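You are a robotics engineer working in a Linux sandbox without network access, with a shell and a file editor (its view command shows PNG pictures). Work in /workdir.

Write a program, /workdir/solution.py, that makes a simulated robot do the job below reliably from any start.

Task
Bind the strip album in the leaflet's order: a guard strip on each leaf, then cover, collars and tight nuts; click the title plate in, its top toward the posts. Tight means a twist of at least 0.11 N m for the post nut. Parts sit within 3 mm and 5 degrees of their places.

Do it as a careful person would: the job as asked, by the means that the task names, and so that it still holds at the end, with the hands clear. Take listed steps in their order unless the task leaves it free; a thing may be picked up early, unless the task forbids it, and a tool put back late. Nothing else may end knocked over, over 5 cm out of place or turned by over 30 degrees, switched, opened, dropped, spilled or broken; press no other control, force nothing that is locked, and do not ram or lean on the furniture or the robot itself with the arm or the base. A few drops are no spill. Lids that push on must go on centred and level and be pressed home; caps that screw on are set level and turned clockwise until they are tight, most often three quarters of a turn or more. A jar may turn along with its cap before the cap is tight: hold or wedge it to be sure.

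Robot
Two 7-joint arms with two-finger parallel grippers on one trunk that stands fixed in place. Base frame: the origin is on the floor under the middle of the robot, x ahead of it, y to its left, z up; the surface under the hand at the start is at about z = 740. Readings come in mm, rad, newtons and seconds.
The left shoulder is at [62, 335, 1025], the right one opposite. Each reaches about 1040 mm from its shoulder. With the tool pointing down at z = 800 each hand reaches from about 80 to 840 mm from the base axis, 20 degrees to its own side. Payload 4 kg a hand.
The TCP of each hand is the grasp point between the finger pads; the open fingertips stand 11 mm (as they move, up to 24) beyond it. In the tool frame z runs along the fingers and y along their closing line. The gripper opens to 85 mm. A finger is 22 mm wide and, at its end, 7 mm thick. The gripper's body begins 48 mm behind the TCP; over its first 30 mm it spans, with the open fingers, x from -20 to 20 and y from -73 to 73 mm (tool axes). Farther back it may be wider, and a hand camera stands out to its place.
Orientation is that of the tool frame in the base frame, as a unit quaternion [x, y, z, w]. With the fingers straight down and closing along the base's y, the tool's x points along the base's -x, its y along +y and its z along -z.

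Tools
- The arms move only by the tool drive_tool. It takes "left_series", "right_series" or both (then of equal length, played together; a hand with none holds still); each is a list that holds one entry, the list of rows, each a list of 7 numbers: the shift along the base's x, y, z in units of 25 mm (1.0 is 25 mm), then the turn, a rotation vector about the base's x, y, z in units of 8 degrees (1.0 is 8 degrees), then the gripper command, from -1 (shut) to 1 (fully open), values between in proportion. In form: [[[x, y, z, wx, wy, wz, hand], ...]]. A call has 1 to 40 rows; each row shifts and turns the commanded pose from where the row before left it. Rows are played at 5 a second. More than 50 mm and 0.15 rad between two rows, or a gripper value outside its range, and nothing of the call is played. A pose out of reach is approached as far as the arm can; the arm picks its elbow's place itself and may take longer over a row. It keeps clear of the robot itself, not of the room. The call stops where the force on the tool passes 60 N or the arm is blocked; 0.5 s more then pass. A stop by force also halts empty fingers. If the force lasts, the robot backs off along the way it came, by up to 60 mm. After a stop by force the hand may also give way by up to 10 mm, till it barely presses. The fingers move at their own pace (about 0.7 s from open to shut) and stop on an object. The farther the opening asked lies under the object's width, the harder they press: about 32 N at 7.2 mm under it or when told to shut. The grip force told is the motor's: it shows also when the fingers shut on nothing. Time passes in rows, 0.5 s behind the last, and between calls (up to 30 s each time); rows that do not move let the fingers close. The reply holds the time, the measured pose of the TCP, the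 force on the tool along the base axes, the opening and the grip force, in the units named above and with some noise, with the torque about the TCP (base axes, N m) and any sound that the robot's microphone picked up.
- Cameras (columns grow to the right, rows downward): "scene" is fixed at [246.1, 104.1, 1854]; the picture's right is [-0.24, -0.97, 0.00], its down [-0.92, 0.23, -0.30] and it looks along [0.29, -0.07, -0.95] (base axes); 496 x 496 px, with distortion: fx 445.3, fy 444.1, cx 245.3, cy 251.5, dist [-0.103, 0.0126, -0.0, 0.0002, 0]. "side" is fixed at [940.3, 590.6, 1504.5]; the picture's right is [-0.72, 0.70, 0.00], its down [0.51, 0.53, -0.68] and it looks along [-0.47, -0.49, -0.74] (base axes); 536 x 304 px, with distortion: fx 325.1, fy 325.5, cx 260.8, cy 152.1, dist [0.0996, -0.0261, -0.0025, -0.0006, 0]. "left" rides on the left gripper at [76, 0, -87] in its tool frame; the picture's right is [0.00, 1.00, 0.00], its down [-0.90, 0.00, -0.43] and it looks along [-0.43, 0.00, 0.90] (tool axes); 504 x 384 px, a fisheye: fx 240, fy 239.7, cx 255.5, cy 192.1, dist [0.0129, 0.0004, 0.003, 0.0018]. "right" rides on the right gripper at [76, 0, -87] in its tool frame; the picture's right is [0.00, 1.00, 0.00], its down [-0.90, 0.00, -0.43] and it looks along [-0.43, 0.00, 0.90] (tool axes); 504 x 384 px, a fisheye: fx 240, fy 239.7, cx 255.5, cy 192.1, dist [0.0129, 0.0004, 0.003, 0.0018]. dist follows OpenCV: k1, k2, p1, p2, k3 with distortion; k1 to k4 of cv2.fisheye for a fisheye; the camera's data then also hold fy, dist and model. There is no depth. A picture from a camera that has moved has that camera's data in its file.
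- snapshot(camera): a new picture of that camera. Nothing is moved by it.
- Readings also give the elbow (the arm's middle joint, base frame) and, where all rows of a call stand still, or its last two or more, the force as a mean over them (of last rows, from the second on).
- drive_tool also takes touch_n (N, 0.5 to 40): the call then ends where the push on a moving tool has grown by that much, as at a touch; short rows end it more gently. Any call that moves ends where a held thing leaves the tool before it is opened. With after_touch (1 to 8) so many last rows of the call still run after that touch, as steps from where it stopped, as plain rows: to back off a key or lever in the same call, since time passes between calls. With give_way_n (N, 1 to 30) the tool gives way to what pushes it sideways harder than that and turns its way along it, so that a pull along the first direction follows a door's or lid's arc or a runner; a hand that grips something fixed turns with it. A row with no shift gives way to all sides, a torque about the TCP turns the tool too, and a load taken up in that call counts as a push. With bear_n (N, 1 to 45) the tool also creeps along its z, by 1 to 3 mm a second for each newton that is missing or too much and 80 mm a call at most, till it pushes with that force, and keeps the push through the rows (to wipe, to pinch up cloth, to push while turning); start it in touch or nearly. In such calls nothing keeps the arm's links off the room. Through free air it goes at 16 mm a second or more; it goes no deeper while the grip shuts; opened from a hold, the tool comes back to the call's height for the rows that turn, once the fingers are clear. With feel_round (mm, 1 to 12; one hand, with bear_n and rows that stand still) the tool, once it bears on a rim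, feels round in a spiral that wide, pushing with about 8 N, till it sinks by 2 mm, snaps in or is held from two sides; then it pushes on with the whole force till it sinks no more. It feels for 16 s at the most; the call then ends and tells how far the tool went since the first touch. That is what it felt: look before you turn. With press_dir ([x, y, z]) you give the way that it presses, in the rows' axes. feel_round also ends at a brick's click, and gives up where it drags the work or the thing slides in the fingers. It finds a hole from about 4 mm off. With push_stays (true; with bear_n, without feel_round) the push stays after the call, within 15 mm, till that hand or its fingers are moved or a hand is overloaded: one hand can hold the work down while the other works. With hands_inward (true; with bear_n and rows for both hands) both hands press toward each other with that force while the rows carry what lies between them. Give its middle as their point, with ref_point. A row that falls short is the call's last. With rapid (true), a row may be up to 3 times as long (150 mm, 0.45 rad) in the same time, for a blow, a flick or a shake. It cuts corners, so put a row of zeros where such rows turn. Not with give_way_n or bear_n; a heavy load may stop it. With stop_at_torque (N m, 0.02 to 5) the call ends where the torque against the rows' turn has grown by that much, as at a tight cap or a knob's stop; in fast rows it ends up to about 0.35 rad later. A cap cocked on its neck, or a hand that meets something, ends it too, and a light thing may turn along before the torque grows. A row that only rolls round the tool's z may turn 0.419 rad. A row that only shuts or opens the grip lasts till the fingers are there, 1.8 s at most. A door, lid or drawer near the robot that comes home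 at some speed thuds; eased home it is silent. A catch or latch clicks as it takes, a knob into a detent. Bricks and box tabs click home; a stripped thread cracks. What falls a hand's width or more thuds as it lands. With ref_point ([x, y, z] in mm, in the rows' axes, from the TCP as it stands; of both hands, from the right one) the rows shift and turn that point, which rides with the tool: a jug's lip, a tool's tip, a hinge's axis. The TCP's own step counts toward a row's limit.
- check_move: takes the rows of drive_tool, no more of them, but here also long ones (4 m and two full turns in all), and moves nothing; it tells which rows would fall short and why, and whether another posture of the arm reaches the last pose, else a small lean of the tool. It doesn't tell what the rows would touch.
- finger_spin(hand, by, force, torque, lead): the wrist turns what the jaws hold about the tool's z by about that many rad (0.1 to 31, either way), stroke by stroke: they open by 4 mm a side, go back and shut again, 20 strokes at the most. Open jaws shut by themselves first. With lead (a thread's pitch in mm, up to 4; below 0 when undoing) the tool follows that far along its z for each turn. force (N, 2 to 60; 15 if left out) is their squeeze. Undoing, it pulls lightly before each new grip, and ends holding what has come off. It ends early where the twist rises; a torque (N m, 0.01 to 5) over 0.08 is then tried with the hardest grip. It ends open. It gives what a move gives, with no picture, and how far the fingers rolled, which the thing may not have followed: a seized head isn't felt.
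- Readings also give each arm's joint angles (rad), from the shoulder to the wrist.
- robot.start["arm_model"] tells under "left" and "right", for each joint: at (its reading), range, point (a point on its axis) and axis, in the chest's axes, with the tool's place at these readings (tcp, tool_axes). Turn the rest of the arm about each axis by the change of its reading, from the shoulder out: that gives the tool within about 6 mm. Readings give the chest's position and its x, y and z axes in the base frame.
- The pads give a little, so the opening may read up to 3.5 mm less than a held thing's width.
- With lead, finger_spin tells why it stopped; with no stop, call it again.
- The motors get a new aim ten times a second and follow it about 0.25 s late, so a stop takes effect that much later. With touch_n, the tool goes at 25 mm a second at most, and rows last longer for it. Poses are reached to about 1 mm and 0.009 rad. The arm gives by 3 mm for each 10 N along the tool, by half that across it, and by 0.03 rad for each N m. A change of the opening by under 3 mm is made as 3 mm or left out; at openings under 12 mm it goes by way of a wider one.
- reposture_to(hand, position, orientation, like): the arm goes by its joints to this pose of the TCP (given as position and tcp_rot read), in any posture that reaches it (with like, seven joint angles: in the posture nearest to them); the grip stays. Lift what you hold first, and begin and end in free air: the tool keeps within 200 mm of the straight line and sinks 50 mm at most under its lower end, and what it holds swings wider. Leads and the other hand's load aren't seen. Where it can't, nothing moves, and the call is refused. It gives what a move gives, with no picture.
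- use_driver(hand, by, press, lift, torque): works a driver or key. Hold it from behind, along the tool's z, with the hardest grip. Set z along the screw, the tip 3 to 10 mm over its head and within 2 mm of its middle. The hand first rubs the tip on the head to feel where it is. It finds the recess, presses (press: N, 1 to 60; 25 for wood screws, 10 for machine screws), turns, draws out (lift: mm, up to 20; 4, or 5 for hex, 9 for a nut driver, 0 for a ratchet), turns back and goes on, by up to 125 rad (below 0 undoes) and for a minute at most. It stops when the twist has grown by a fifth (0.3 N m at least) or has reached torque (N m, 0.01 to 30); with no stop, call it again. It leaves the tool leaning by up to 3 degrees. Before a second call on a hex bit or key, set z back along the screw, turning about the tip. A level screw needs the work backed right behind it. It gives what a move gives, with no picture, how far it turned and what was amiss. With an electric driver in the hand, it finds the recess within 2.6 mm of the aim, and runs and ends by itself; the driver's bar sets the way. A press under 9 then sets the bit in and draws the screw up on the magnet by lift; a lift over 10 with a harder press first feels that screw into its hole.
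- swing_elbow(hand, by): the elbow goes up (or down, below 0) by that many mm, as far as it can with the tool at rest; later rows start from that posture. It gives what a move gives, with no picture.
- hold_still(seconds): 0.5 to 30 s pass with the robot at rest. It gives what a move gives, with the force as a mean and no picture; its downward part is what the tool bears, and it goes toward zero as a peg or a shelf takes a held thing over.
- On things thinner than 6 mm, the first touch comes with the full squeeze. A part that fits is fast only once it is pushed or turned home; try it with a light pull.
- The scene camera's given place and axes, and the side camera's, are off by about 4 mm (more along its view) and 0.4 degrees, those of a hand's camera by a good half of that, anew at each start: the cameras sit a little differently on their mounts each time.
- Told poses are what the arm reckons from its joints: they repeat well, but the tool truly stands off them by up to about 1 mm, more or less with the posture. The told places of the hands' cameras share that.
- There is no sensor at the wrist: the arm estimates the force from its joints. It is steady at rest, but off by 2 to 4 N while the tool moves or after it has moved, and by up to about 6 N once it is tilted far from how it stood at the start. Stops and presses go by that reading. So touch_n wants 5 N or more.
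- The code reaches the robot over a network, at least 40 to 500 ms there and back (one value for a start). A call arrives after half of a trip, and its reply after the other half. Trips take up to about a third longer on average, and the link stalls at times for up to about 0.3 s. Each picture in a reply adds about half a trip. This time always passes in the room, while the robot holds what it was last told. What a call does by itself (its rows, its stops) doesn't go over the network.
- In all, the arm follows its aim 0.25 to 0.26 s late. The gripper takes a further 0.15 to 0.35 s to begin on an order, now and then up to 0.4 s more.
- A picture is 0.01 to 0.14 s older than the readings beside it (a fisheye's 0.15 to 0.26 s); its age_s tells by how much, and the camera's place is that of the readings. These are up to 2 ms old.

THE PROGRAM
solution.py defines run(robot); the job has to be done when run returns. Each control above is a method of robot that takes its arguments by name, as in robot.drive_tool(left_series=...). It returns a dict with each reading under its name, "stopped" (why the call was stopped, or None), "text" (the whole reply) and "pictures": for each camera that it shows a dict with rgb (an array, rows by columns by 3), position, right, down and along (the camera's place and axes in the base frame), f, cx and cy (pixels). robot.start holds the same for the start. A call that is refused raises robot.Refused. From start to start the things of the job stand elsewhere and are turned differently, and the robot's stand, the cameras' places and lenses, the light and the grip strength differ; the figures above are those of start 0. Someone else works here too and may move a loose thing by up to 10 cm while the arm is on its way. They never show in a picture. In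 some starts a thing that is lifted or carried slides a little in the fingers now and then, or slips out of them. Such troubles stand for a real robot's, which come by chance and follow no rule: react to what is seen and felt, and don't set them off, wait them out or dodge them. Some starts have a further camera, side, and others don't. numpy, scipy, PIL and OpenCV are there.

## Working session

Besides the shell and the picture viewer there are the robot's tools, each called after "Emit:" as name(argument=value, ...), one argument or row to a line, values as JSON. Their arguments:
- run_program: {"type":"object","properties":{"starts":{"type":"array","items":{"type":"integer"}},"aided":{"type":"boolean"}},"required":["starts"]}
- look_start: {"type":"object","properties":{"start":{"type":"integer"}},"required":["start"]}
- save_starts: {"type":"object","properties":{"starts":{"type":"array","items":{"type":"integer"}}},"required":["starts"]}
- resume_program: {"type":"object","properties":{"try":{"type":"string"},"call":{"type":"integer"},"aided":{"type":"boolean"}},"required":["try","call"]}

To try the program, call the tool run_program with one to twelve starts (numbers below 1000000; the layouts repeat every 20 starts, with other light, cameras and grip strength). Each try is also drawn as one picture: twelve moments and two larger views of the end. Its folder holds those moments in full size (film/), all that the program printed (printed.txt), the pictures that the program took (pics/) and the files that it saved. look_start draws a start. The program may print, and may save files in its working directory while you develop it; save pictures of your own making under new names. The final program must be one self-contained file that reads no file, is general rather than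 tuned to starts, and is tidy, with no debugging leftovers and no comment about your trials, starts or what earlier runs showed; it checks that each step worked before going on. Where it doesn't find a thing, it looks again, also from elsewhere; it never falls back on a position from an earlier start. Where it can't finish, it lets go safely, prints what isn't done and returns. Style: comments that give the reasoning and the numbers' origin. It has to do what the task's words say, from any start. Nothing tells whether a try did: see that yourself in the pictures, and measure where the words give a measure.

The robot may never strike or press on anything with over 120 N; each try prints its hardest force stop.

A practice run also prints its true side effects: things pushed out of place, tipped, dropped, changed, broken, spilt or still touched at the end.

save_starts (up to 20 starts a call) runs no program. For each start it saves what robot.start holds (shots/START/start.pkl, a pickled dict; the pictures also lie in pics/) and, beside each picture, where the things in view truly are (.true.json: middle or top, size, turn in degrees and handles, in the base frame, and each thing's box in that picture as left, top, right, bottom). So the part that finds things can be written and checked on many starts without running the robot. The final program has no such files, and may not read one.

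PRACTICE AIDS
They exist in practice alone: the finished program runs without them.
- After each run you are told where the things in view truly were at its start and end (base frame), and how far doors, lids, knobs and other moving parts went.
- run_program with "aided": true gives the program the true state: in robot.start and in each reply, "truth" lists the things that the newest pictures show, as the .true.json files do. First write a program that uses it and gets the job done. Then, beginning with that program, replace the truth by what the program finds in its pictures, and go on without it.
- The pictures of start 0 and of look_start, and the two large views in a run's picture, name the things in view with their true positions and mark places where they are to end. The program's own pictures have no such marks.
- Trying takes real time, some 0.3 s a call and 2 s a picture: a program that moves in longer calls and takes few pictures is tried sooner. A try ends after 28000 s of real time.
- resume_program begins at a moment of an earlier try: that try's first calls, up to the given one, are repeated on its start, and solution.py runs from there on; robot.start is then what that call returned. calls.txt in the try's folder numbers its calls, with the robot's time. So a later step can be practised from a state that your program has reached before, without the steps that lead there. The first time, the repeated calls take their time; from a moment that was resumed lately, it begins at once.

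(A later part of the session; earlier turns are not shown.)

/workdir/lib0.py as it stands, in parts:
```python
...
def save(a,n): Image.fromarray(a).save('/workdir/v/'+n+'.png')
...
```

```bash
cd /workdir && cat src/e_arm.py src/d_parts.py src/f_album.py src/z_dev.py
```

```text
# ---------------------------------------------------------------- the arms

# With the TCP at this height the fingertips pass 15 mm above a nut on its post.
CLEAR = 850.0
# The wrist's centre lies 309.5 behind the TCP. The elbow's stops keep it between 237 and 736
# from the shoulder; a little is left spare.
WRIST, SPAN = 309.5, (241.0, 733.0)


class Trouble(Exception):
    """A step did not work out."""


class OutOfReach(Trouble):
    """No hand can get at a place."""


class Arm:
    """One arm. Its poses are those of the hand: the TCP with z up, the camera on its -x side
    and the fingers closing along its y. load is the kind of part it holds, held that part's
    pose in the hand, and width its width between the pads."""

    def __init__(self, robot, name):
        self.robot, self.name = robot, name
        self.side = 1 if name == "left" else -1
        self.shoulder = np.array([62.0, 335.0 * self.side, 1025.0])
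        self.load, self.held, self.width, self.heard = None, pose(), 0.0, ""
        self.read(robot.start)
        self.aim, self.order = self.pose, self.gap
        self.mount = inv(self.pose) @ View(robot.start["pictures"][name]).pose

    def read(self, reply):
        tool = np.eye(4)
        tool[:3, :3] = Rotation.from_quat(reply[self.name + "_tcp_rot"]).as_matrix()
        tool[:3, 3] = reply[self.name + "_position"]
        self.pose = tool @ DOWN
        self.gap = reply[self.name + "_finger_gap"]
        self.joints = reply[self.name + "_joint angles"]
        self.wrist = -self.side * np.degrees(self.joints[6])
        self.stopped = reply.get("stopped") or ""
        self.heard += str(reply.get("heard") or "")

    def look(self):
        """The camera's place is derived from the hand's reading: its told place wanders 1 mm against that."""
        picture = self.robot.snapshot(camera=self.name)["pictures"][self.name]
        return View(picture).ride(self.pose, self.mount, self.gap)

    def untwist_shoulder(self):
        """A shoulder that is wound half round reaches the same poses only as far as its stop. With the
        upper arm upright, as it is when parked, it unwinds while the hand stays nearly still."""
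        if self.joints[1] < 0 or abs(self.joints[2]) > 1.5:
            tool = self.pose @ DOWN
            with suppress(self.robot.Refused):
                self.read(self.robot.reposture_to(
                    hand=self.name, position=tool[:3, 3].tolist(), like=[-0.65, 0.1, 0.0, 2.1, 0.0, 1.0, 0.65],
                    orientation=Rotation.from_matrix(tool[:3, :3]).as_quat().tolist()))
            note("untwisted", self.name, self.joints, six(inv(self.aim) @ self.pose))  # DEV
            self.aim = self.pose

    def safe_height(self):
        """A load is carried no higher than it takes for its lowest corner to pass 10 mm above the posts."""
        if not self.load:
            return CLEAR
        part = self.pose @ self.held
        hang = self.pose[2, 3] - part[2, 3] + self.load.dip(part)
        return TABLE + POST_TOP + 10 + max(reach(self.gap), hang)

    def easy_yaw(self, where):
        """The wrist is in the middle of its range when the camera is on the side away from the shoulder."""
        x, y, _ = where[:3, 3] - self.shoulder
        return np.degrees(np.arctan2(y, x)) - 180.0

    def winding(self, where):
        return wrap(yaw_of(where) - self.easy_yaw(where))

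    def strain(self, where):
        return abs(self.winding(where))

    def _extension(self, where):
        """The level way from the shoulder to the wrist, its length, and the limits of that length."""
        way = apply(where, WRIST * UP) - self.shoulder
        return way[:2], np.hypot(*way[:2]), np.sqrt(np.maximum(np.square(SPAN) - way[2] ** 2, 0))

    def margin(self, where):
        """How far a pose lies inside the arm's reach, which is taken to end 150 across the middle."""
        _, length, (near, far) = self._extension(where)
        return min(length - near, far - length, self.side * where[1, 3] + 150)

    def _state(self, where):
        """Place, yaw, pitch and roll. Yaw is counted from the wrist's middle, so no turn crosses its stop."""
        yaw, pitch, roll = Rotation.from_matrix(where[:3, :3]).as_euler("ZYX", degrees=True)
        easy = self.easy_yaw(where)
        return np.r_[where[:3, 3], easy + wrap(yaw - easy), pitch, roll]

    def _path(self, targets, step):
        """Poses along straight lines through the targets, each drawn into reach. They are at most
        step mm and 8 degrees apart, or 23 degrees where the hand only rolls."""
        state = self._state(self.aim)
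        wound = self.easy_yaw(self.aim) + self.wrist
        state[3] = wound + wrap(state[3] - wound)
        for target in targets:
            goal = self._state(target)
            change = goal - state
            rolls = np.abs(np.delete(change, 3)).max() < 1e-6 and tilt_of(target) < 0.01
            count = int(max(np.linalg.norm(change[:3]) / step, np.linalg.norm(change[3:]) / (23.1 if rolls else 8))) + 1
            for between in np.linspace(state, goal, count + 1)[1:]:
                where = twist([*between[:3], *Rotation.from_euler("ZYX", between[3:], True).as_rotvec(degrees=True)])
                way, length, limits = self._extension(where)
                yield pose(*way * (np.clip(length, *limits) / length - 1)) @ where
            state = goal

    def push(self, *targets, step=5.0, **options):
        """A move in which the hand may bear on something. Rows add to the commanded pose, which is
        not told, so aim keeps count of it; after a stop it is about where the hand is."""
        grip, rows = float(np.clip(self.order / 42.5 - 1, -1, 1)), []
        for where in list(self._path(targets, step)):
            row = np.r_[(where - self.aim)[:3, 3] / 25, untwist(where @ inv(self.aim))[3:] / 8]
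            pieces = int(np.linalg.norm(row[:3]) / 1.95) + 1
            rows += [(row / pieces).round(7).tolist() + [grip]] * pieces
            self.aim = where
        rows += [[0.0] * 6 + [grip]] * (1 if targets else 2)
        for first in range(0, len(rows), 40):
            try:
                self.read(self.robot.drive_tool(**{self.name + "_series": [rows[first:first + 40]]}, **options))
            except self.robot.Refused as refusal:
                self.stopped = f"refused: {refusal}"
            if self.stopped:
                self.aim = self.pose
                break
        # The pads give by up to 3.5 mm; fingers that close by more have lost their part.
        if self.load and self.gap < self.width - 5:
            raise Trouble(f"the {self.load.name} is not in the fingers")
        if self.stopped and "as much as was asked" not in self.stopped:
            raise Trouble(f"the {self.name} arm {self.stopped}")

    def go(self, *targets, step=40.0):
        """A move through free air. The hand settles up to 0.5 mm off the commanded pose, so one
        reading corrects the count of that pose only in part, unless it is far off."""
        for tolerance in (1.5, 3.0):
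            self.push(*targets, step=step)
            off = untwist(inv(self.aim) @ self.pose)
            error = max(np.linalg.norm(off[:3]), np.linalg.norm(off[3:]))
            if error < tolerance:
                self.aim = self.aim @ twist(0.35 * off)
                return
            note("  astray", self.name, off.round(1))  # DEV
            if error > 12:
                # More than the count can be off: something holds the hand back, so the push is taken off.
                self.push(self.pose)
                break
            self.aim, targets = self.pose, targets[-1:]
        self.aim = self.pose
        raise Trouble(f"the {self.name} arm fell short")

    def feel(self, target, force=8, step=4.0):
        """Goes toward a target till the hand touches something; tells how far above it the hand stays."""
        self.push(target, step=step, touch_n=force)
        note("  feel", self.name, six(inv(target) @ self.pose), bool(self.stopped))  # DEV
        return self.pose[2, 3] - target[2, 3]

    def wriggle(self, depth, radius):
        """Goes down in circles that widen and close again, so that a hole finds its post. The arm is
        soft, 1.2 N for each mm, so what stays caught is pressed only lightly."""
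        s = np.linspace(0, 1, 21)[1:]
        circle = radius * np.sqrt(np.abs(np.sin(np.pi * s))) * np.exp(5j * np.pi * s)
        self.push(*(pose(c.real, c.imag, -z) @ self.aim for c, z in zip(circle, depth * s)))
        note("  wriggle", six(inv(self.aim) @ self.pose))  # DEV

    def ease(self):
        """Takes the downward push off without lifting the hand. Free of it, the hand shows the commanded height."""
        self.push(at_height(self.aim, self.pose[2, 3]))
        self.aim = at_height(self.aim, self.pose[2, 3])

    def jaws(self, gap):
        self.order = gap
        self.push()

    def grip(self, kind, where, width):
        """Closes 8 mm under the width, for about 23 N. The pads centre and square a flat part."""
        self.load, self.held, self.width = kind, inv(self.pose) @ where, width
        self.jaws(width - 8)
        self.held = inv(self.pose) @ where
        self.held[1, 3] = self.held[1, 1] * (kind.width - width) / 2
        if tilt_of(self.held) < 2:
            self.held = pose(*self.held[:3, 3], 0 if kind.round else 180 * round(yaw_of(self.held) / 180))
        note("  grip", self.name, kind.name, self.gap, six(self.held))  # DEV
        if self.gap > width + 4:
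            raise Trouble(f"the fingers did not close on the {kind.name}")

    def look_at_load(self):
        """Measures how the load sits in the hand, and gives the view. A long part can be followed if it
        slides or swings between the pads. In a small one a slide down looks like a shift toward the
        camera, and is taken for one unless it is more than a grip can be off. The near wall of a
        brass part mirrors what is below it, so only its far edges count."""
        def far_edges(eye):
            edges = kind.edges(eye)
            return edges[facing(edges, eye) < 0.15]

        view, kind = self.look(), self.load
        expected = self.pose @ self.held
        if kind.long:
            slides = (twist([x, 0, z, 0, pitch, 0]) for pitch in (0, 6, -6, 12, -12) for x in (0, 5, -5) for z in (0, -4, -8))
            found = match(view, kind, (expected @ slide for slide in slides), [1.5, 1, 1.5, 1.5, 2, 1])
            sure = found.support > FOUND
        else:
            found = match(view, kind, (self.pose @ pose(x) @ self.held for x in (0, -2.5)), [1.5, 0.3, 0, 0, 0, 0],
                          far_edges if kind.tone is brass else None)
            shift = (inv(self.pose) @ found.pose - self.held)[0, 3]
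            sure = found.support > (0.6 if kind is PLATE else 0.45) and abs(shift) < 4.5
            if shift < (-1.5 if kind.tone is brass else -0.8):
                ray = apply(self.held, kind.height / 2 * UP) - self.mount[:3, 3]
                found.pose = expected @ pose(z=-shift * ray[2] / ray[0])
            elif shift > 0 and kind.tone is brass:
                # Glare blooms over the far edge by up to 3 mm, so here the grip tells the place better.
                found.pose = expected
        note("  load", six(inv(expected) @ found.pose), round(found.support, 2), self.gap)  # DEV
        if not sure:
            raise Trouble(f"the {kind.name} has shifted in the fingers")
        self.held, view.blockers = inv(self.pose) @ found.pose, [(found.pose, kind.size)]
        return view


# ---------------------------------------------------------------- the parts
# A part's frame has its origin under its middle, x along it and y toward the posts' side.
# Outlines are drawn 0.2 mm inside the nominal size because the edges are eased.

# The frame printed on a leaf's face, and the recess in the cover's.
PRINT, RECESS = rectangle(55.3, -22.0, 3.4, 6, -1), rectangle(29.6, -19.5, 1.6, 7)


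def leaf_edges(eye):
    body = outline(rectangle(71.8, -27.8, 10.3, 6), 6, eye)
    hinge = outline(rectangle(71.8, 12.5, 27.8, 2), 2, eye)
    return np.vstack([body[body[:, 4] < 0.5], hinge[hinge[:, 4] > -0.5], PRINT] + [bore(x, y, 2, 2, eye) for x, y in POSTS])


def leaf_back_edges(eye):
    rim = rectangle(71.8, -27.8, 27.8, 6)
    hinge = rim[:, 1] > 10.3
    return np.vstack([outline(rim[~hinge], 6, eye), outline(rim[hinge], 2, eye)] + [bore(x, y, 6, 2, eye) for x, y in POSTS])


def strip_edges(eye):
    return np.vstack([outline(rectangle(71.9, -7.4, 7.4, 4, -1), 0, eye)]
                     + [bore(x, 0, 4, 0, eye, 1) for x, _ in POSTS])


def cover_back_edges(eye):
    return np.vstack([outline(rectangle(74.8, -28.8, 28.8, 7), 7, eye)] + [bore(x, y, 7, 7, eye) for x, y in POSTS])


def cover_edges(eye):
    return np.vstack([cover_back_edges(eye), RECESS])


def board_outline(eye):
    return outline(rectangle(74.8, -29.8, 29.8, 7.7, 1), 7.4, eye)


def post_edges(eye, foot):
    """Both posts above a height. The tip is chamfered over its last 1.2 mm."""
    edges = []
    for x, y in POSTS:
        tip = ring(x, y, POST_TOP - 1.2, POST_R, 0, 12)
        slant = facing(tip, eye)
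        edges += [flanks(x, y, foot, POST_TOP - 1, POST_R, eye), tip[(slant < 0.02) & (slant > -1)]]
    return np.vstack(edges)


def board_edges(eye):
    return np.vstack([board_outline(eye), post_edges(eye, 20)])


def plate_edges(eye):
    return outline(rectangle(28.8, -9.7, 9.7, 9), 8.7, eye)


def collar_edges(eye):
    return np.vstack([outline(ring(0, 0, 6, 8.9, 0, 36), 6, eye), ring(0, 0, 6, HOLE_R, 0, 12)])


def nut_edges(eye):
    return outline(ring(0, 0, 8, 10.5, -1, 40), 7.8, eye)


def wheel_edges(radius, half, eye):
    """The silhouette of a disc that is seen nearly edge on. Its frame is at its centre."""
    edges = [flanks(0, 0, -half, half, radius, eye)]
    for side in (1, -1):
        rim = ring(0, 0, side * half, radius, 0, 32)
        rim = rim[(facing(rim, eye) > 0) != (side * eye[2] > half)]
        rim[:, OUT] += side * UP
        edges.append(rim)
    return np.vstack(edges) - np.eye(10)[SHADE]


class Kind:
    """A kind of part: its size, its edge model, its chroma less that of the wood, the tone in
    which it stands out, the height of what it is laid out on, and its bite: how far above its
    underside the fingertips end in a grip. Grips are as deep as rack and seat allow, up to
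    10.5 mm, so that a part which slides in the fingers is still held."""

    def __init__(self, name, size, edges, colour, tone=None, base=RAIL, bite=-8.5):
        self.name, self.size, self.edges, self.base, self.bite = name, size, edges, base, bite
        self.colour, self.tone = np.array(colour), tone or toward(colour)
        self.length, self.width, self.height = size
        self.round, self.long = self.length == self.width, self.length > 100
        # Glare turns a flat face of brass or of a warm colour white.
        self.tones = [self.tone, white] if colour[1] < -0.2 and not self.round else [self.tone]
        if self.round:
            self.contour = ring(0, 0, 0.6 * self.height, self.width / 2 + 0.4, 0, 32)
        else:
            self.contour = rectangle(self.length / 2, -self.width / 2, self.width / 2, self.height - 1)

    def dip(self, where):
        """How far a tilted part's lowest corner is below its middle."""
        return np.abs(where[2, :2]) @ self.size[:2] / 2

    def turns(self, span, step):
        """Turns up to span either way, so close that the part's ends move by 1.5 steps between them."""
        return [0] if self.round else np.linspace(-span, span, 2 * int(span * self.length / (170 * step) + 1) + 1)


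MAROON = (0.4, 0.33)
BOARD = Kind("back board", (150, 60, 8), board_edges, MAROON, base=0, bite=0.3)
# In the leaflet's order, from the bottom up. BODY is the width of a leaf without its hinge.
LEAVES = [Kind(name + " leaf", (144, 56, 6), leaf_edges, colour) for name, colour in (
    ("yellow", (0.01, -0.57)), ("blue", (-0.51, 0.64)), ("red", (0.62, 0.2)),
    ("green", (-0.6, -0.11)), ("orange", (0.29, -0.31)), ("purple", (0.1, 0.75)))]
BODY = 38.5
STRIP = Kind("guard strip", (144, 15, 4), strip_edges, (-0.15, 0.2), white, bite=-6.5)
COVER = Kind("cover", (150, 58, 7), cover_edges, MAROON, bite=-3.5)
PLATE = Kind("title plate", (58, 20, 9), plate_edges, (0.08, -0.69), brass, bite=2.8)
COLLAR = Kind("collar", (18, 18, 6), collar_edges, (-0.12, 0.22), black, base=0, bite=0.0)
NUT = Kind("nut", (21, 21, 11), nut_edges, (0.1, -0.8), brass, base=0, bite=0.3)
HUES = {kind.name: hue for kind, hue in zip(LEAVES + [COVER], (45, 216, 3, 130, 25, 268, 348))}
# A part that fell on its face is a kind of its own, under the same name.
BACKS = {kind: Kind(kind.name, kind.size, edges, kind.colour, bite=kind.bite) for kind, edges in
         [(leaf, leaf_back_edges) for leaf in LEAVES] + [(COVER, cover_back_edges), (PLATE, plate_edges)]}


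# ---------------------------------------------------------------- the album

class Album:
    """The back board's pose, and the parts on it so far with their seats in its frame."""

    def __init__(self, where):
        self.pose, self.parts = where, [(BOARD, pose())]

    def top(self):
        return [(kind, seat) for kind, seat in self.parts if kind.long][-1]

    def height(self):
        kind, seat = self.top()
        return seat[2, 3] + kind.height

    def fittings(self):
        return [(self.pose @ seat, kind.size) for kind, seat in self.parts if not kind.long]

    def boxes(self):
        posts = [(self.pose @ pose(*post), (5, 5, POST_TOP)) for post in POSTS]
        return [(self.pose, (*BOARD.size[:2], self.height()))] + posts + self.fittings()

    def track(self, view, top=None, by_posts=True):
        """Finds the album by its top layer, or by a new top, which has to prove to lie flat at its height.
        As a layer has 0.7 mm of play, the posts and the board's foot then refine the pose. Tells whether
        the album was found."""
        def fixed_edges(eye):
            foot = board_outline(eye)
            return np.vstack([foot[(facing(foot, eye) > 0) | (kind is BOARD)], post_edges(eye, seat[2, 3] + kind.height + 2)])

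        kind, seat = top or self.top()
        view.blockers += self.fittings()
        layer = measure(view, kind, self.pose @ seat, lies_flat=top is None)
        if layer.support < FOUND or tilt_of(layer.pose) > 1 or abs(layer.pose[2, 3] - TABLE - seat[2, 3]) > 2.5:
            return False
        # A strip looks the same end for end.
        turned = kind is STRIP and abs(wrap(yaw_of(layer.pose) - yaw_of(self.pose))) > 90
        where = layer.pose @ (FLIP if turned else pose()) @ inv(seat)
        posts = fit([view], fixed_edges, where, [0.7, 0.7, 0.3, 0, 0, 0.5], (3, 2, 1.5))
        note("  track", six(inv(self.pose) @ where), "posts", six(inv(where) @ posts.pose), round(posts.support, 2), posts.count)  # DEV
        # A new layer, or one far from where it was, counts only with the posts in it, or as the cover that is on.
        needed = 0.62 if apart(where, self.pose) > 5 else 0.45 if top else 0.0
        if posts.support < needed and (top or kind is not COVER):
            return False
        self.pose = levelled(posts.pose if by_posts and posts.support > 0.45 else where, TABLE)
        return True


import pickle as _pk, glob as _gl, os as _os
from PIL import Image as _Im
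REPLAY=None; LAST=1e9
def _load(run):
    d=_gl.glob(f'/workdir/runs/{run}*')[0]; f=open(d+'/log.pkl','rb'); L=[]
    while True:
        try: L.append(_pk.load(f))
        except Exception: break
    return L
def _full(rep):
    rep=dict(rep); rep['pictures']={c:dict(p,rgb=cv2.imdecode(p['png'],1)) for c,p in rep['pictures'].items()}; return rep
class _Rec:
    def __init__(s, r):
        s._r=r; s.old=_load(REPLAY[0])[:REPLAY[1]+1] if REPLAY else []
        s.start=_full(s.old[0][2]) if s.old else r.start
        s.Refused=r.Refused; s.n=0; s.clock=0; s.f=open('log.pkl','wb'); s._put('start',{},s.start)
    def _put(s,name,kw,rep):
        d={k:v for k,v in rep.items() if k!='pictures'}
        d['pictures']={c:dict({k:v for k,v in p.items() if k!='rgb'},png=cv2.imencode('.png',np.asarray(p['rgb'],np.uint8))[1]) for c,p in (rep.get('pictures') or {}).items()}
        _pk.dump((name,kw,d),s.f); s.f.flush()
    def __getattr__(s,name):
        def g(**kw):
            if s.n+1<len(s.old):
                assert s.old[s.n+1][0]==name,(s.n+1,name,s.old[s.n+1][0]); rep=_full(s.old[s.n+1][2])
            elif s.n>=LAST: raise _End
            else: rep=getattr(s._r,name)(**kw)
            if s.n+2==len(s.old): hook()
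            s.n+=1; s._put(name,kw,rep); s.last=rep; s.clock=rep.get('clock',s.clock); return rep
        return g
def note(*a):
    with open('dev.txt','a') as f: print(R.n,'%.0fs'%R.clock,*a,file=f)
def fmt(T): return '[%.1f %.1f %.1f y%.1f t%.1f]'%(*T[:3,3],yaw_of(T),tilt_of(T))
def six(T): return '['+' '.join('%.1f'%x for x in untwist(T))+']'
def extra(t): return ' | '.join(l for l in t.split('\n') if not l.startswith(('left','right','chest','clock')))

class _End(Exception): pass
def hook(): pass
def after(job): pass
def experiment(job): job.run(); print('DONE'); note('DONE'); after(job)
def run(robot):
    global R,job
    R=_Rec(robot); job=Job(R)
    try: experiment(job)
    except _End: return
    except (Trouble, robot.Refused) as trouble:
        print(f"Stopped: {trouble}. Not done: {', '.join(kind.name for kind, _ in job.todo)}."); note('STOPPED',trouble)
    job.leave()
```

```bash
cd /workdir && cat dev.py | head -60; ls runs/050_start259/pics | grep png | tail -32 | tr '\n' ' '; cat > mont.py <<'E'
import sys,glob
from dev import *
d=sys.argv[1]; a,b=int(sys.argv[2]),int(sys.argv[3]); n=int(sys.argv[4]) if len(sys.argv)>4 else 5
fs=sorted(glob.glob(f'runs/{d}/pics/*.png'),key=lambda f:int(f.split('/')[-1].split('_')[0]))
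ims=[]
for f in fs:
    k=int(f.split('/')[-1].split('_')[0])
    if a<=k<=b:
        im=cv2.resize(cv2.imread(f)[...,::-1],(504,384))[20:300,70:440].copy()
        cv2.putText(im,str(k),(4,14),0,0.5,(0,0,255),1); ims.append(im)
while len(ims)%n: ims.append(ims[0]*0)
save(np.vstack([np.hstack(ims[i:i+n]) for i in range(0,len(ims),n)]),'s')
E
```

```text
import sys; sys.path.insert(0,'/workdir')
from lib0 import *
import glob as _g
for _f in sorted(_g.glob('/workdir/src/[a-y]_*.py')): exec(compile(open(_f).read(),_f,'exec'))
def qpose(p,q):
    t=np.eye(4); t[:3,:3]=Rotation.from_quat(q).as_matrix(); t[:3,3]=p; return t
def mount_of(s,h):
    d=load(s); return inv(qpose(d[h+'_position'],d[h+'_tcp_rot']))@View(d['pictures'][h]).told
def draw(v,items,k=2,mask=True):
    im=v.rgb.astype(np.uint8).copy()
    if mask: im[cv2.morphologyEx(v.clear,cv2.MORPH_GRADIENT,np.ones((2,2)))>0]=(255,0,255)
    im=up(im,k).copy()
    for model,T in items:
        e=model(apply(inv(T),v.pose[:3,3])); P=apply(T,e[:,:3]); ok=v.sees(P)
        for u in v.project(P[ok]): cv2.circle(im,tuple(((u*k+(k-1)/2)*16).astype(int).tolist()),12,(0,255,255),-1,cv2.LINE_AA,4)
    return im
def fmt(T): return '[%.2f %.2f %.2f yaw %.2f tilt %.2f]'%(*T[:3,3],yaw_of(T),tilt_of(T))
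def log(run):
    f=open(_g.glob(f'/workdir/runs/{run}*/**/log.pkl',recursive=True)[0],'rb'); out=[]
    while True:
        try: out.append(pickle.load(f))
        except EOFError: return out
def lpic(L,i,c=None):
    P=L[i][2]['pictures']; p=dict(P[c] if c else list(P.values())[0]); p['rgb']=cv2.imdecode(p['png'],1); return p
np.set_printoptions(suppress=True,linewidth=200)
def lview(L,i,mount):
    c,=L[i][2]['pictures']; j=i
    while c+'_position' not in L[j][2]: j-=1
    r=L[j][2]; return View(lpic(L,i)).ride(qpose(r[c+'_position'],r[c+'_tcp_rot'])@DOWN,mount,r[c+'_finger_gap'])
def crop(v,P,h=40,k=5,im=None):
    u=v.project(np.array(P,float)).round().astype(int); a=np.pad(v.rgb.astype(np.uint8),((h,h),(h,h),(0,0)))
    return up(a[u[1]:u[1]+2*h,u[0]:u[0]+2*h],k)
def dcrop(v,items,P,h=40,k=5):
    u=v.project(np.array(P,float)).round().astype(int).clip(0,[503,383])*k; a=np.pad(draw(v,items,k),((h*k,h*k),(h*k,h*k),(0,0)))
    return a[u[1]:u[1]+2*h*k,u[0]:u[0]+2*h*k]
def log(run):
    f=open(f'/workdir/runs/{run}/log.pkl','rb'); out=[]
    while True:
        try: out.append(pickle.load(f))
        except Exception: return out
def snaps(L): return [i for i,(n,k,r) in enumerate(L) if n=='snapshot']
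def mount0(L,h):
    r=L[0][2]; return inv(qpose(r[h+'_position'],r[h+'_tcp_rot'])@DOWN)@View(lpic(L,0,h)).pose

QUIET=[False]
def note(*a):
    if not QUIET[0]: print(*a)
def six(T): return '['+' '.join('%.1f'%x for x in untwist(T))+']'
import re
def mounts(run):
    return {l.split()[3]:np.array(eval(l.split(None,4)[4])) for l in open(f'/workdir/runs/{run}/dev.txt') if l.split()[2]=='mount'}
def lines(run): 
    out=[];kind=''
    for l in open(f'/workdir/runs/{run}/dev.txt'):
        w=l.split()
        if w[2]=='==': kind=' '.join(w[3:-1])
        out.append((int(w[0]),kind,w[2],l))
    return out
def nums(s): return [float(x) for x in re.findall(r'-?\d+\.?\d*',s)]
def rview(L,i,M):
271_left.png 276_left.png 278_left.png 281_left.png 288_left.png 291_right.png 294_left.png 300_left.png 302_left.png 305_left.png 311_left.png 313_left.png 315_left.png 323_left.png 325_left.png 331_left.png 333_left.png 340_left.png 342_left.png 347_left.png 349_left.png 356_left.png 358_left.png 360_left.png 362_left.png 368_left.png 370_left.png 387_left.png 389_left.png 396_left.png 400_left.png 405_left.png 
```

```bash
cd /workdir && python mont.py 050_start259 313 405 5
```

```text
(no output)
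```

View /workdir/v/s.png

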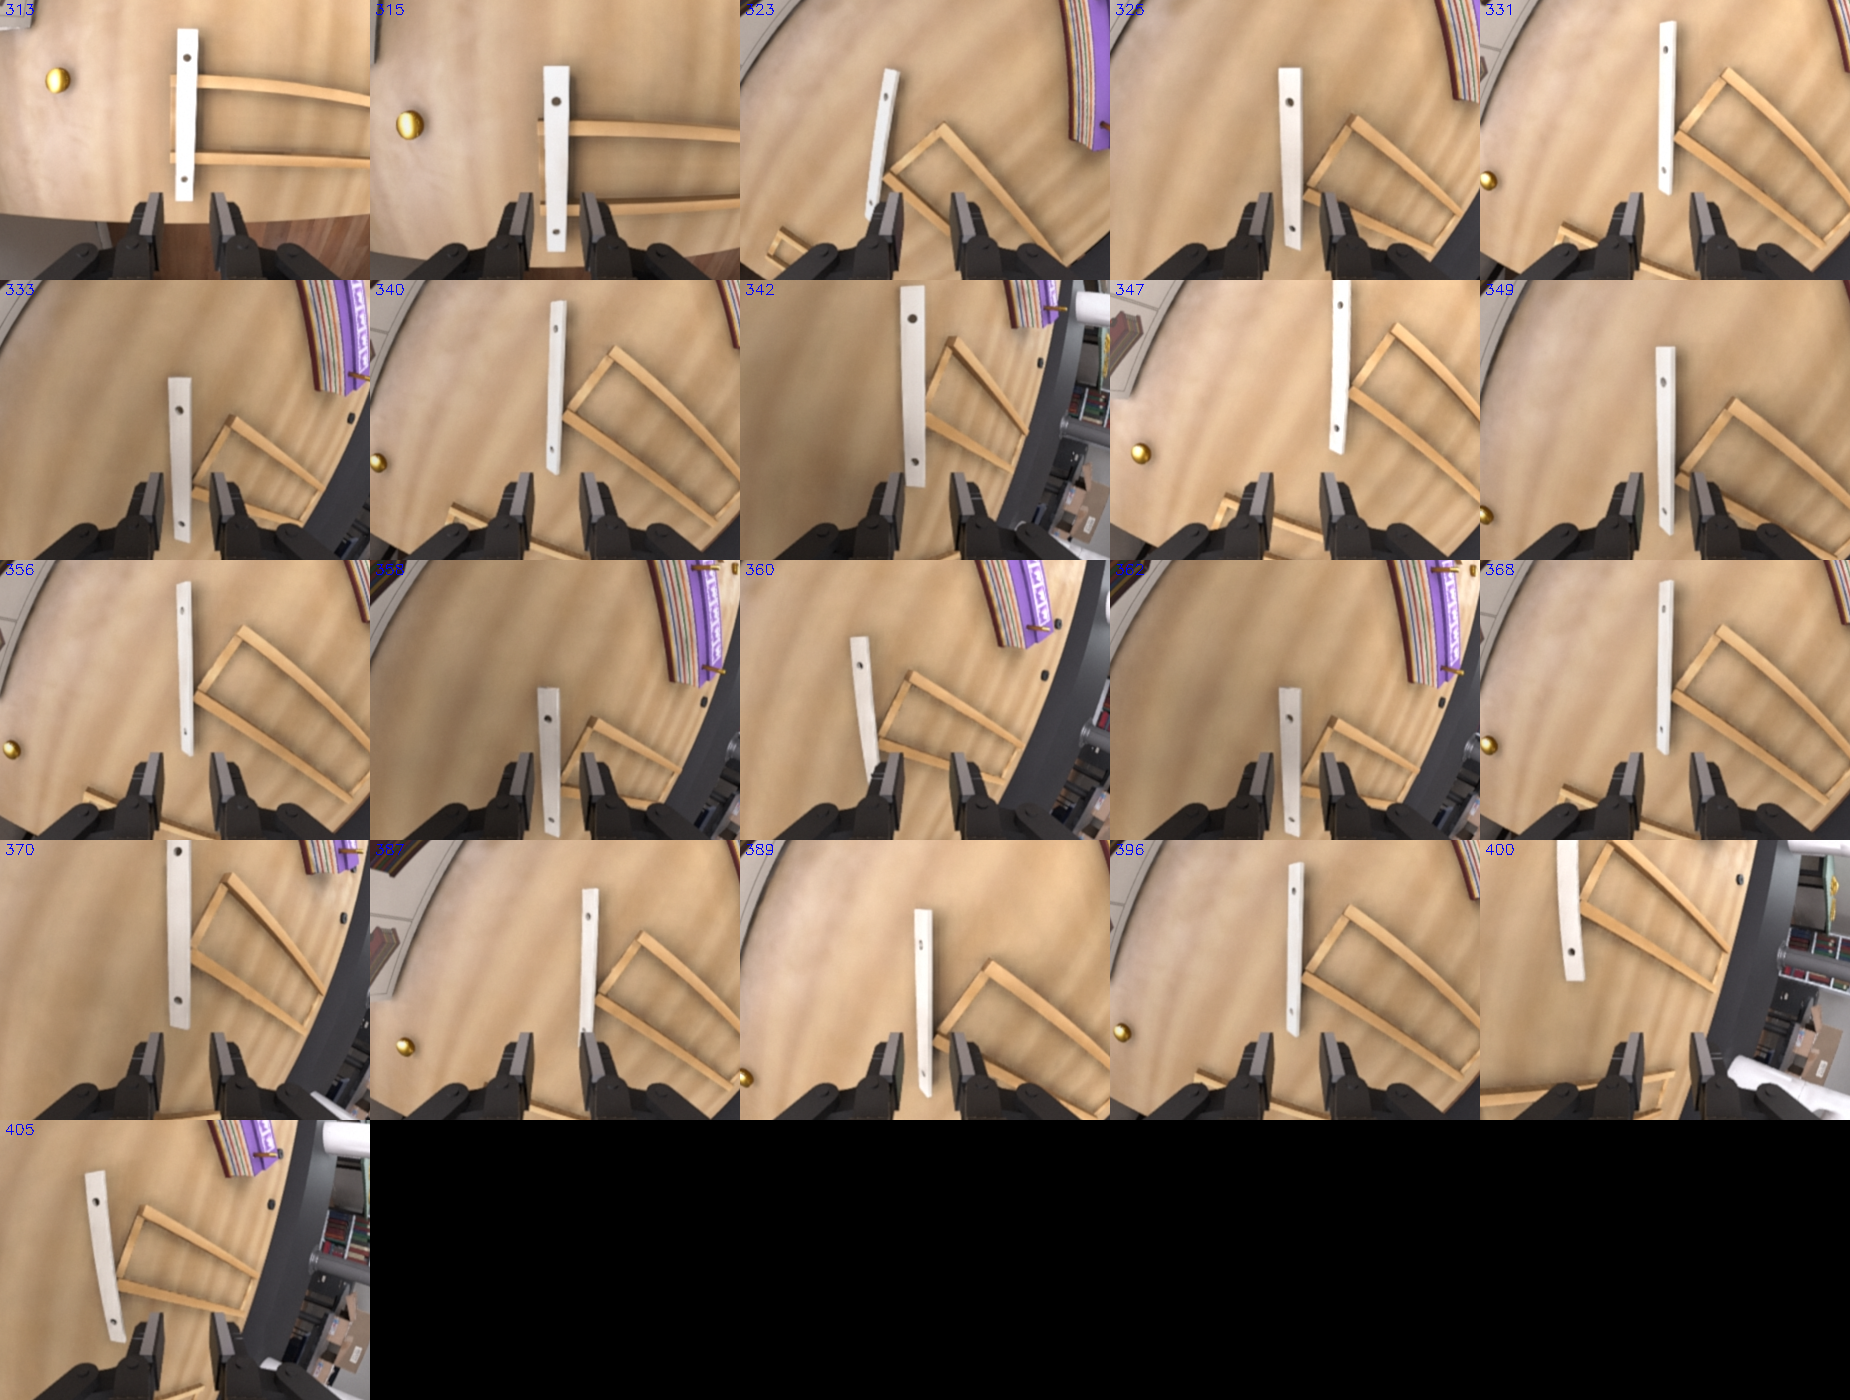

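```bash
cd /workdir && ls runs/050_start255/pics | grep png | sort -n | tr '\n' ' ' | tail -c 1900; cat src/d_sight.py | sed -n 1,175p
```

```text
ng 106_left.png 109_left.png 117_left.png 120_left.png 122_left.png 129_left.png 131_left.png 134_left.png 141_left.png 145_right.png 147_right.png 152_right.png 154_right.png 158_right.png 166_right.png 169_left.png 171_left.png 177_left.png 179_left.png 182_left.png 189_left.png 191_left.png 193_left.png 199_left.png 201_left.png 204_left.png 212_left.png 214_left.png 216_left.png 222_left.png 224_left.png 227_left.png 234_left.png 238_right.png 240_right.png 245_right.png 247_right.png 250_right.png 257_right.png 260_left.png 262_left.png 271_left.png 273_left.png 279_left.png 282_left.png 285_left.png 291_left.png 293_left.png 295_left.png 301_left.png 303_left.png 306_left.png 313_left.png 316_left.png 318_left.png 326_left.png 328_left.png 334_left.png 336_left.png 339_left.png 346_left.png 349_right.png 351_right.png 357_right.png 359_right.png 362_right.png 368_right.png 370_right.png 373_right.png 375_right.png 380_right.png 385_left.png 387_left.png 389_left.png 395_left.png 397_left.png 414_left.png 416_left.png 418_left.png 425_left.png 427_left.png 429_left.png 431_left.png 434_left.png 436_left.png 438_left.png 440_left.png 446_left.png 448_left.png 450_left.png 452_left.png 456_left.png 458_left.png 460_left.png 475_left.png 478_right.png 480_right.png 485_right.png 487_right.png 504_right.png 506_right.png 508_right.png 510_right.png 516_right.png 518_right.png 524_right.png 526_right.png 533_right.png 535_right.png 537_right.png 540_left.png 542_left.png 545_left.png 547_scene.png 549_right.png 551_right.png 556_right.png 558_right.png 561_right.png 567_right.png 570_left.png 572_left.png 581_left.png 583_left.png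 588_left.png 590_left.png 593_left.png 600_left.png 603_right.png 605_right.png 610_right.png 612_right.png 614_right.png 623_right.png 677_right.png 681_left.png 683_left.png 687_left.png 689_left.png 691_left.png 700_left.png 751_left.png 

# ---------------------------------------------------------------- finding things from afar

def sight(views, contour, turns, tone, where, half, most, taken=(), step=2.5):
    """The places outside the taken boxes where at least two views show a contour, the best first.
    Each comes with its score and with the pose that each view gives it. The fixed camera may be
    30 mm off, and all its pictures count as one view."""
    half = np.round(np.array(half) / step) * step
    scores, turned = (np.array(a) for a in zip(*(score_map(v, contour, where, half, turns, step, tone) for v in views)))
    fixed = np.array([v.hand is None for v in views])
    slack = np.where(fixed, 30.0, 5.0)
    near = np.array([cv2.dilate(s, np.ones((2 * int(d / step) + 1,) * 2)) for s, d in zip(scores, slack)])
    second = np.sort([*near[~fixed], near[fixed].max(0, initial=0)], 0)[-2]
    trusted = scores * np.where(fixed, 0.7, 1.0)[:, None, None]
    total = (second + trusted.max(0)) / 2
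    turn = np.take_along_axis(turned, trusted.argmax(0)[None], 0)[0]
    points = plane(where, half, step)
    for box, size in taken:
        total[outside(points, box, size[:2]) < 4] = 0
    finds = []
    for _ in range(most):
        score, found = peak(total, turn, where, step)
        off = outside(points, found, (0, 0))
        seen = [(v, *peak(s * (off <= d), t, where, step)) for v, s, t, d in zip(views, scores, turned, slack)]
        finds.append((score, found, [(v, p) for v, s, p in seen if s > 0.75 * score]))
        size = 2 * np.abs(contour[:, :2]).max(0)
        total[outside(points, found, size) < max(size.min() / 2 - 2, 9)] = 0
    return finds


WOOD = (0.19, -0.3)


def mismatch(kind, sightings):
    """How far a thing's chroma is from that of a kind. The wood around it gives the camera's cast, and
    only the half of its face without gloss counts. In sunlight the strong colours are cut off at 255,
    so the expected ones are too; where two are, the view hardly counts."""
    errors, weights = [0.3], [1e-3]
    for view, where in sightings:
        face = view.plan(where @ pose(z=kind.height - 1), 0.46 * np.array(kind.size[:2]) - 3, 2)[0].reshape(-1, 3)
        face = np.median(face[np.argsort(chroma(*face.T) @ kind.colour)[len(face) // 2:]], 0)
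        around, wood = view.plan(at_height(where, TABLE), (200, 200), 6)
        red, green, blue = np.moveaxis(around, 2, 0)
        wood &= (blue <= green) & (green <= red + 5) & (green > 0.7 * red) & (blue > 0.5 * green) & (red < 245)
        warmth, coolth = kind.colour + (np.median(chroma(*around[wood].T), 0) if wood.sum() > 100 else WOOD)
        ratios = np.exp([warmth, 0, coolth])
        expected = np.minimum((face[ratios.argmin()] + 8) * ratios / ratios.min() - 8, 255)
        errors.append(np.linalg.norm(chroma(*face) - chroma(*expected)))
        weights.append(0.1 if np.median(face) > 240 else 1.0)
    return np.average(errors, 0, weights)


def find(kind, views, where, half, most, taken):
    """Likely poses of parts of a kind, the best first, each with a merit from its outline and colour.
    A matt part's chroma varies by 0.1 with the light, that of the dark or shiny ones by more."""
    step = 4.0 if kind.width > 50 else 2.5
    leeway = 0.25 if kind.tone is brass else 0.15 if kind in (BOARD, COVER) else 0.1
    rated = [(score - max(0.0, mismatch(kind, seen) - leeway), found) for tone in kind.tones for score, found, seen
             in sight(views, kind.contour, kind.turns(90, step), tone, where, half, most + 3, taken, step)]
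    finds = []
    for merit, found in sorted(rated, key=lambda item: -item[0]):
        if all(outside(found[:3, 3], better, kind.size[:2]) > 0.6 * kind.width for _, better in finds):
            finds.append((merit, found))
    return finds[:most]


def tint(view, leaf):
    """The saturation and hue of the half of a leaf's face that is without print. Sunlight pales
    orange and yellow from a saturation of 0.68 and lifts their hue toward 60; this is undone."""
    face = view.plan(leaf @ pose(z=5), (66, 24), 2)[0].reshape(-1, 3)
    face = np.median(face[np.argsort(face.min(1) / (face.max(1) + 1))[:len(face) // 2]], 0)
    hue, saturation, _ = cv2.cvtColor(face[None, None], cv2.COLOR_RGB2HSV)[0, 0]
    return saturation, hue * np.sqrt(min(1.0, saturation / 0.68)) if hue < 70 else hue


def hue_error(view, kind, where):
    return abs(wrap(tint(view, where)[1] - HUES[kind.name]))


def find_leaves(kinds, views, where, half, taken):
    """Leaves as pairs of kind and pose. One in the sun may be as pale as the wood, so they are told
    by their outline and print, which two views must bear out. The colours are then dealt out among
    them, each leaf's hue coming from the view in which it is the least washed out. A pale find, such as
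    the wood between two strips, has an uncertain hue and yields to a vivid one."""
    model, leaves, colours = kinds[0], [], []
    finds = [found for tone in [kind.tone for kind in kinds] + [white] for found in sight(
        views, model.contour, model.turns(90, 4), tone, where, half, 8 if tone is white else 3, taken, 4)]
    for _, rough, seen in sorted(finds, key=lambda found: -found[0]):
        if all(outside(rough[:3, 3], leaf, model.size[:2]) > 0 for leaf in leaves):
            fits = [(view, match(view, model, [p, p @ FLIP], [4, 4, 3, 2, 2, 3])) for view, p in seen]
            tints = [tint(view, found.pose) for view, found in fits if found.support > FOUND]
            if len(tints) >= 2:
                leaves.append(rough)
                colours.append(max(tints))
                note("  leaf", fmt(rough), sorted(round(float(f.support), 2) for _, f in fits)[-2], np.round(max(tints), 2))  # DEV
    saturations, hues = np.reshape(colours, (-1, 2)).T
    errors = np.abs(wrap(np.subtract.outer([HUES[kind.name] for kind in kinds], hues)))
    costs = np.where(errors < 35, (errors * saturations) ** 2 - 100 * saturations, 1000)
    return [(kinds[i], leaves[j]) for i, j in zip(*linear_sum_assignment(costs)) if errors[i, j] < 35]


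# The leaflet is an A3 sheet that leans back by 35 degrees. Its frame is at the middle of its
# foot, with x pointing behind it; SHEET is the frame of its face, with y up the slope.
SHEET = pose(yaw=-90) @ twist([0, 0, 0, 55, 0, 0])


def find_leaflet(views):
    """Of all long edges on the table, the one with a slope above it that shows the leaflet's last drawing:
    the album from above, at full size, 118 mm right of the sheet's middle and 46 up."""
    def by_drawing(foot):
        score, drawing, _ = sight(views, rectangle(75, -30, 30, 5), [0], dark, foot @ SHEET @ pose(118, 46), (400, 8), 1, step=4)[0]
        return score, foot @ pose(0, (inv(foot) @ drawing)[1, 3] + 118)

    edge = segment((0, -212, 1), (0, 212, 1), (-1, 0, 0))
    feet = [foot for tone in (paper, None) for _, foot, _ in sight(
        views, edge, np.arange(-36, 37, 1.5), tone, pose(720, 0, TABLE), (220, 240), 12, step=4)]
    _, rough = max(map(by_drawing, feet), key=lambda found: found[0])
    return sight(views, edge, np.arange(-6, 7, 1.5), paper, rough, (32, 4), 1, step=4)[0][1]


# ---------------------------------------------------------------- measuring from close up
# A model on its part has a support of 0.7 to 1; turned end for end, or on another thing, it has less.
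FOUND, CERTAIN = 0.68, 0.87


def match(view, kind, guesses, sigma, edges=None):
    """The best fit from several guesses; the later ones are left out once a fit is certain."""
    best, shadings = None, [view.toned(tone) for tone in {PLATE: [brass], NUT: [brass, gleam]}.get(kind, [])] + [view]
    for guess in guesses:
        for shaded in shadings:
            found = fit([shaded], edges or kind.edges, guess, sigma, (5, 4, 3, 2, 1.5))
            if best is None or found.support > best.support + 0.04:
                best = found
            if best.support > CERTAIN:
                return best
    return best


def on_level(view, kind, where, z):
    """Where a part would have to lie on another level to show at the same place in a view."""
    eye, middle = view.pose[:3, 3], apply(where, kind.height / 2 * UP)
    x, y, _ = eye + (middle - eye) * (z + kind.height / 2 - eye[2]) / (middle[2] - eye[2])
    return pose(x, y, z, yaw_of(where))


def measure(view, kind, guess, levels=(), lies_flat=False):
    """A part within 30 mm and 12 degrees of a guess, at the guess's height or on one of the levels.
    Only a long part's size tells its height and tilt, unless it is known to lie flat; where these
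    are within their noise of a level, it is taken to lie flat there."""
    def guesses():
        yield guess if kind.long else levelled(guess)
        for z, tone in itertools.product(heights, kind.tones):
            flat = levelled(guess, z)
            _, rough = peak(*score_map(view, kind.contour, flat, (30, 30), kind.turns(12, 1.5), 1.5, tone), flat, 1.5)
            yield rough
            if kind.long:
                yield rough @ FLIP

    heights = [guess[2, 3]] + [z for z in levels if abs(z - guess[2, 3]) > 2]
    in_plane = [3, 3, 0.3, 0, 0, 0 if kind.round else 3]
    found = match(view, kind, guesses(), [4, 4, 5, 4, 4, 4] if kind.long and not lies_flat else in_plane)
    note("  measure", kind.name, fmt(found.pose), round(found.support, 2), found.count)  # DEV
    z = min(levels or heights, key=lambda level: abs(level - found.pose[2, 3]))
    if kind.long and abs(z - found.pose[2, 3]) < 2.9 and np.abs(found.pose[2, :2] * kind.size[:2]).max() < 6:
        found.pose = match(view, kind, [on_level(view, kind, found.pose, z)], in_plane).pose
    return found


def measure_leaning(view, kind, guess, levels):
    """A long part within 50 mm and 24 degrees of a guess that leans on something or hangs on the posts, with
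    its low edge among some levels. A face seen edge on would fit any line, so it has to be turned toward the camera."""
    def shows_face(where):
        eye = apply(inv(where), view.pose[:3, 3])
        return eye[2] > 0.4 * np.linalg.norm(eye)
```

```bash
cd /workdir && cat xd.py; echo ------; cat xw.py; echo -----; cat lg.py | head -30
```

```text
import random as _rd
DROP={'due':False,'step':None,'left':0}
_grip=Arm.grip
def grip(self,kind,where,width):
    _grip(self,kind,where,width)
    if kind is BOARD: return
    if DROP['step']!=len(job.todo):
        DROP['step']=len(job.todo); DROP['left']=2 if kind is NUT else int(_rd.random()<(0.22 if kind in LEAVES else 0.12 if kind is STRIP else 0.8 if kind is PLATE else 0.5))
    DROP['due']=DROP['left']>0; DROP['skip']=_rd.random()<0.25
Arm.grip=grip
def _drive(s,**kw):
    call=_Rec.__getattr__(s,'drive_tool')
    if s.clock>2300: note('OUT OF TIME'); raise _End
    (key,(rows,)),=[(k,v) for k,v in kw.items() if k.endswith('series')]
    arm=[a for a in job.bench.arms if key.startswith(a.name)][0]
    if not (DROP['due'] and arm.load): return call(**kw)
    if DROP['skip']: DROP['skip']=False; return call(**kw)
    DROP['due']=False; DROP['left']-=1
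    n=len(rows); g=rows[0][6]; k=_rd.randint(1,min(n,26)); rows=rows+[[0.0]*6+[g]]*6
    rep=dict(call(**{key:[rows[:k]+[r[:6]+[min(1,g+0.45)] for r in rows[k:k+4]]+[[0.0]*6+[min(1,g+0.45)]]+[[0.0]*6+[g]]*3]}))
    note('DROP',arm.load.name,k,n); rep['stopped']='lost'; return rep
_Rec.drive_tool=_drive
def experiment(job):
    _rd.seed(sum(R.start['right_position'])+R.start['pictures']['scene']['f']); b=job.bench
    job.prepare(); low=0
    while job.todo:
        kind,seats=job.todo[0]
        if kind is not NUT: seats=[pose(z=-low)@s for s in seats]
        taken=[seat for other,seat in job.album.parts if other is kind and kind.round]
        for i in range(12):
            try: job.add(kind,[s for s in seats if all(apart(s,t)>1 for t in taken)]); note('OK',kind.name,i) if i else 0; break
            except Trouble as t:
                note('TROUBLE',t)
                if 'to be seen' in str(t) or i==11:
                    note('FAILED',kind.name); b.recover(); job.seat=None; b.wanted[kind]-=1; b.attempts=[]
                    if kind is COVER or 'album' in str(t): return
                    if kind in LEAVES: low+=6; job.todo.pop(0); b.wanted[STRIP]-=1
                    break
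        job.todo.pop(0)
        if kind is PLATE: b.survey()
    note('DONE')
------
import random as _rd
def stand(b,arm):
    kind=arm.load; r=kind.width/2+0.5
    def hand(spot,pitch,height=r): return spot@twist([0,0,height,0,pitch,0])@pose(z=reach(kind.width)-2)
    def stances(spot):
        turned=[pose(*spot[:3,3],arm.easy_yaw(spot)+yaw*arm.side) for yaw in (0,-25,25,-45)]
        return [t for t in turned if abs(t[1,3])<300 and all(arm.margin(e)>20 and room_around(e,26,boxes)>8 for e in (hand(t,-28),hand(t,62)))]
    boxes=b.obstacles(); spot=_rd.choice(stances(b.set_down(arm,stances)))
    b.travel(arm,hand(spot,0,25)); arm.go(hand(spot,0),hand(spot,-28),hand(spot,-28,7 if kind is NUT else 5.5)); arm.jaws(kind.width-8)
    arm.go(*(hand(spot,p,13) for p in np.linspace(-28,62,13)),hand(spot,62,11)); arm.jaws(kind.width+5)
    arm.go(hand(spot,62,40),step=5); arm.go(hand(spot,0,40)); note('STOOD',kind.name,fmt(spot))
    b.lying[0]=(kind,pose(_rd.uniform(-10,10),_rd.uniform(-10,10))@b.lying[0][1])
def experiment(job):
    b=job.bench; job.prepare()
    for kind,n in ((NUT,2),(COLLAR,2)):
        for i in range(n+1):
            arm=persist(4,b.fetch,kind,b.arms,job.album.pose); note('FETCHED',kind.name); arm.go(at_height(arm.aim,CLEAR)); arm.look()
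            if i<n: stand(b,arm)
            else: b.set_down(arm)
    note('DONE'); raise _End
LAST=260
-----
import sys
from dev import *
L=log(sys.argv[1]); a,b=int(sys.argv[2]),int(sys.argv[3])
for i in range(a,min(b+1,len(L))):
    n,k,r=L[i]
    if n=='snapshot': print(i,'snap',k['camera']); continue
    h=k.get('hand') or ('left' if 'left_series' in k else 'right')
    rows=k.get(h+'_series',[[]])[0]
    T=qpose(r[h+'_position'],r[h+'_tcp_rot'])@DOWN
    print(i,h[0],n[:6],len(rows),(np.round(np.sum(rows,0)[:6]*[25,25,25,8,8,8],1)+0).tolist() if rows else '','g%.0f'%((rows[-1][6]+1)*42.5) if rows else '','[%.1f %.1f %.1f y%.1f t%.1f]'%(*T[:3,3],yaw_of(T),tilt_of(T)),r[h+'_force'],r[h+'_ft_torque'][2],'gap',r[h+'_finger_gap'],r[h+'_gripper_force'],(r.get('stopped') or '')[:150],r.get('heard') or '',r.get('fingers rolled',''),r.get('strokes',''))
```

```bash
cd /workdir && python mont.py 050_start255 385 526 7 && python - <<'E'
from PIL import Image
im=Image.open('/workdir/v/s.png'); im.resize((im.width*3//4,im.height*3//4),Image.LANCZOS).save('/workdir/v/s.png')
E
sed -n 175,200p src/d_sight.py
```

```text
        return eye[2] > 0.4 * np.linalg.norm(eye)

    finds, leans = [], [(roll, 0) for roll in (-60, -42, -22, 0, 22, 42, 60)] + [(0, -18), (0, 18)]
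    for lean, z in itertools.product(leans, np.arange(min(levels), max(levels) + 5, 10)):
        slope = levelled(guess) @ twist([0, 0, 0, *lean, 0])
        slope = at_height(slope, z + kind.dip(slope))
        if shows_face(slope):
            finds.append(peak(*score_map(view, kind.contour, slope, (50, 50), kind.turns(24, 2.5), 2.5, kind.tone), slope, 2.5))
    roughs = [rough for _, rough in sorted(finds, key=lambda found: -found[0])[:14]] + [guess]
    found = match(view, kind, (rough @ turn for rough in roughs for turn in (pose(), FLIP)), [6, 6, 10, 10, 8, 5])
    note("  leaning", kind.name, fmt(found.pose), round(found.support, 2), found.count)  # DEV
    return found if found.support > 0.78 and shows_face(found.pose) else Fit(guess, 0.0, 0)


def overlap(shaded, points):
    """The overlap of the hull of some points with the bright patch there, as a share of both together."""
    hull = cv2.fillConvexPoly(np.zeros_like(shaded.clear), cv2.convexHull(shaded.project(points).round().astype(np.int32)), 1)
    inside, near, grey = hull > 0, cv2.dilate(hull, np.ones((15, 15))) > 0, shaded.rgb[..., 0]
    if not inside.any():
        return 0.0
    bright, dim = np.median(grey[inside]), np.percentile(grey[near & ~inside], 30)
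    patch = near & (grey > max((bright + dim) / 2, dim + 30))
    return (patch & inside).sum() / (patch | inside).sum()


def measure_on_rim(view, kind, guess, levels):
```

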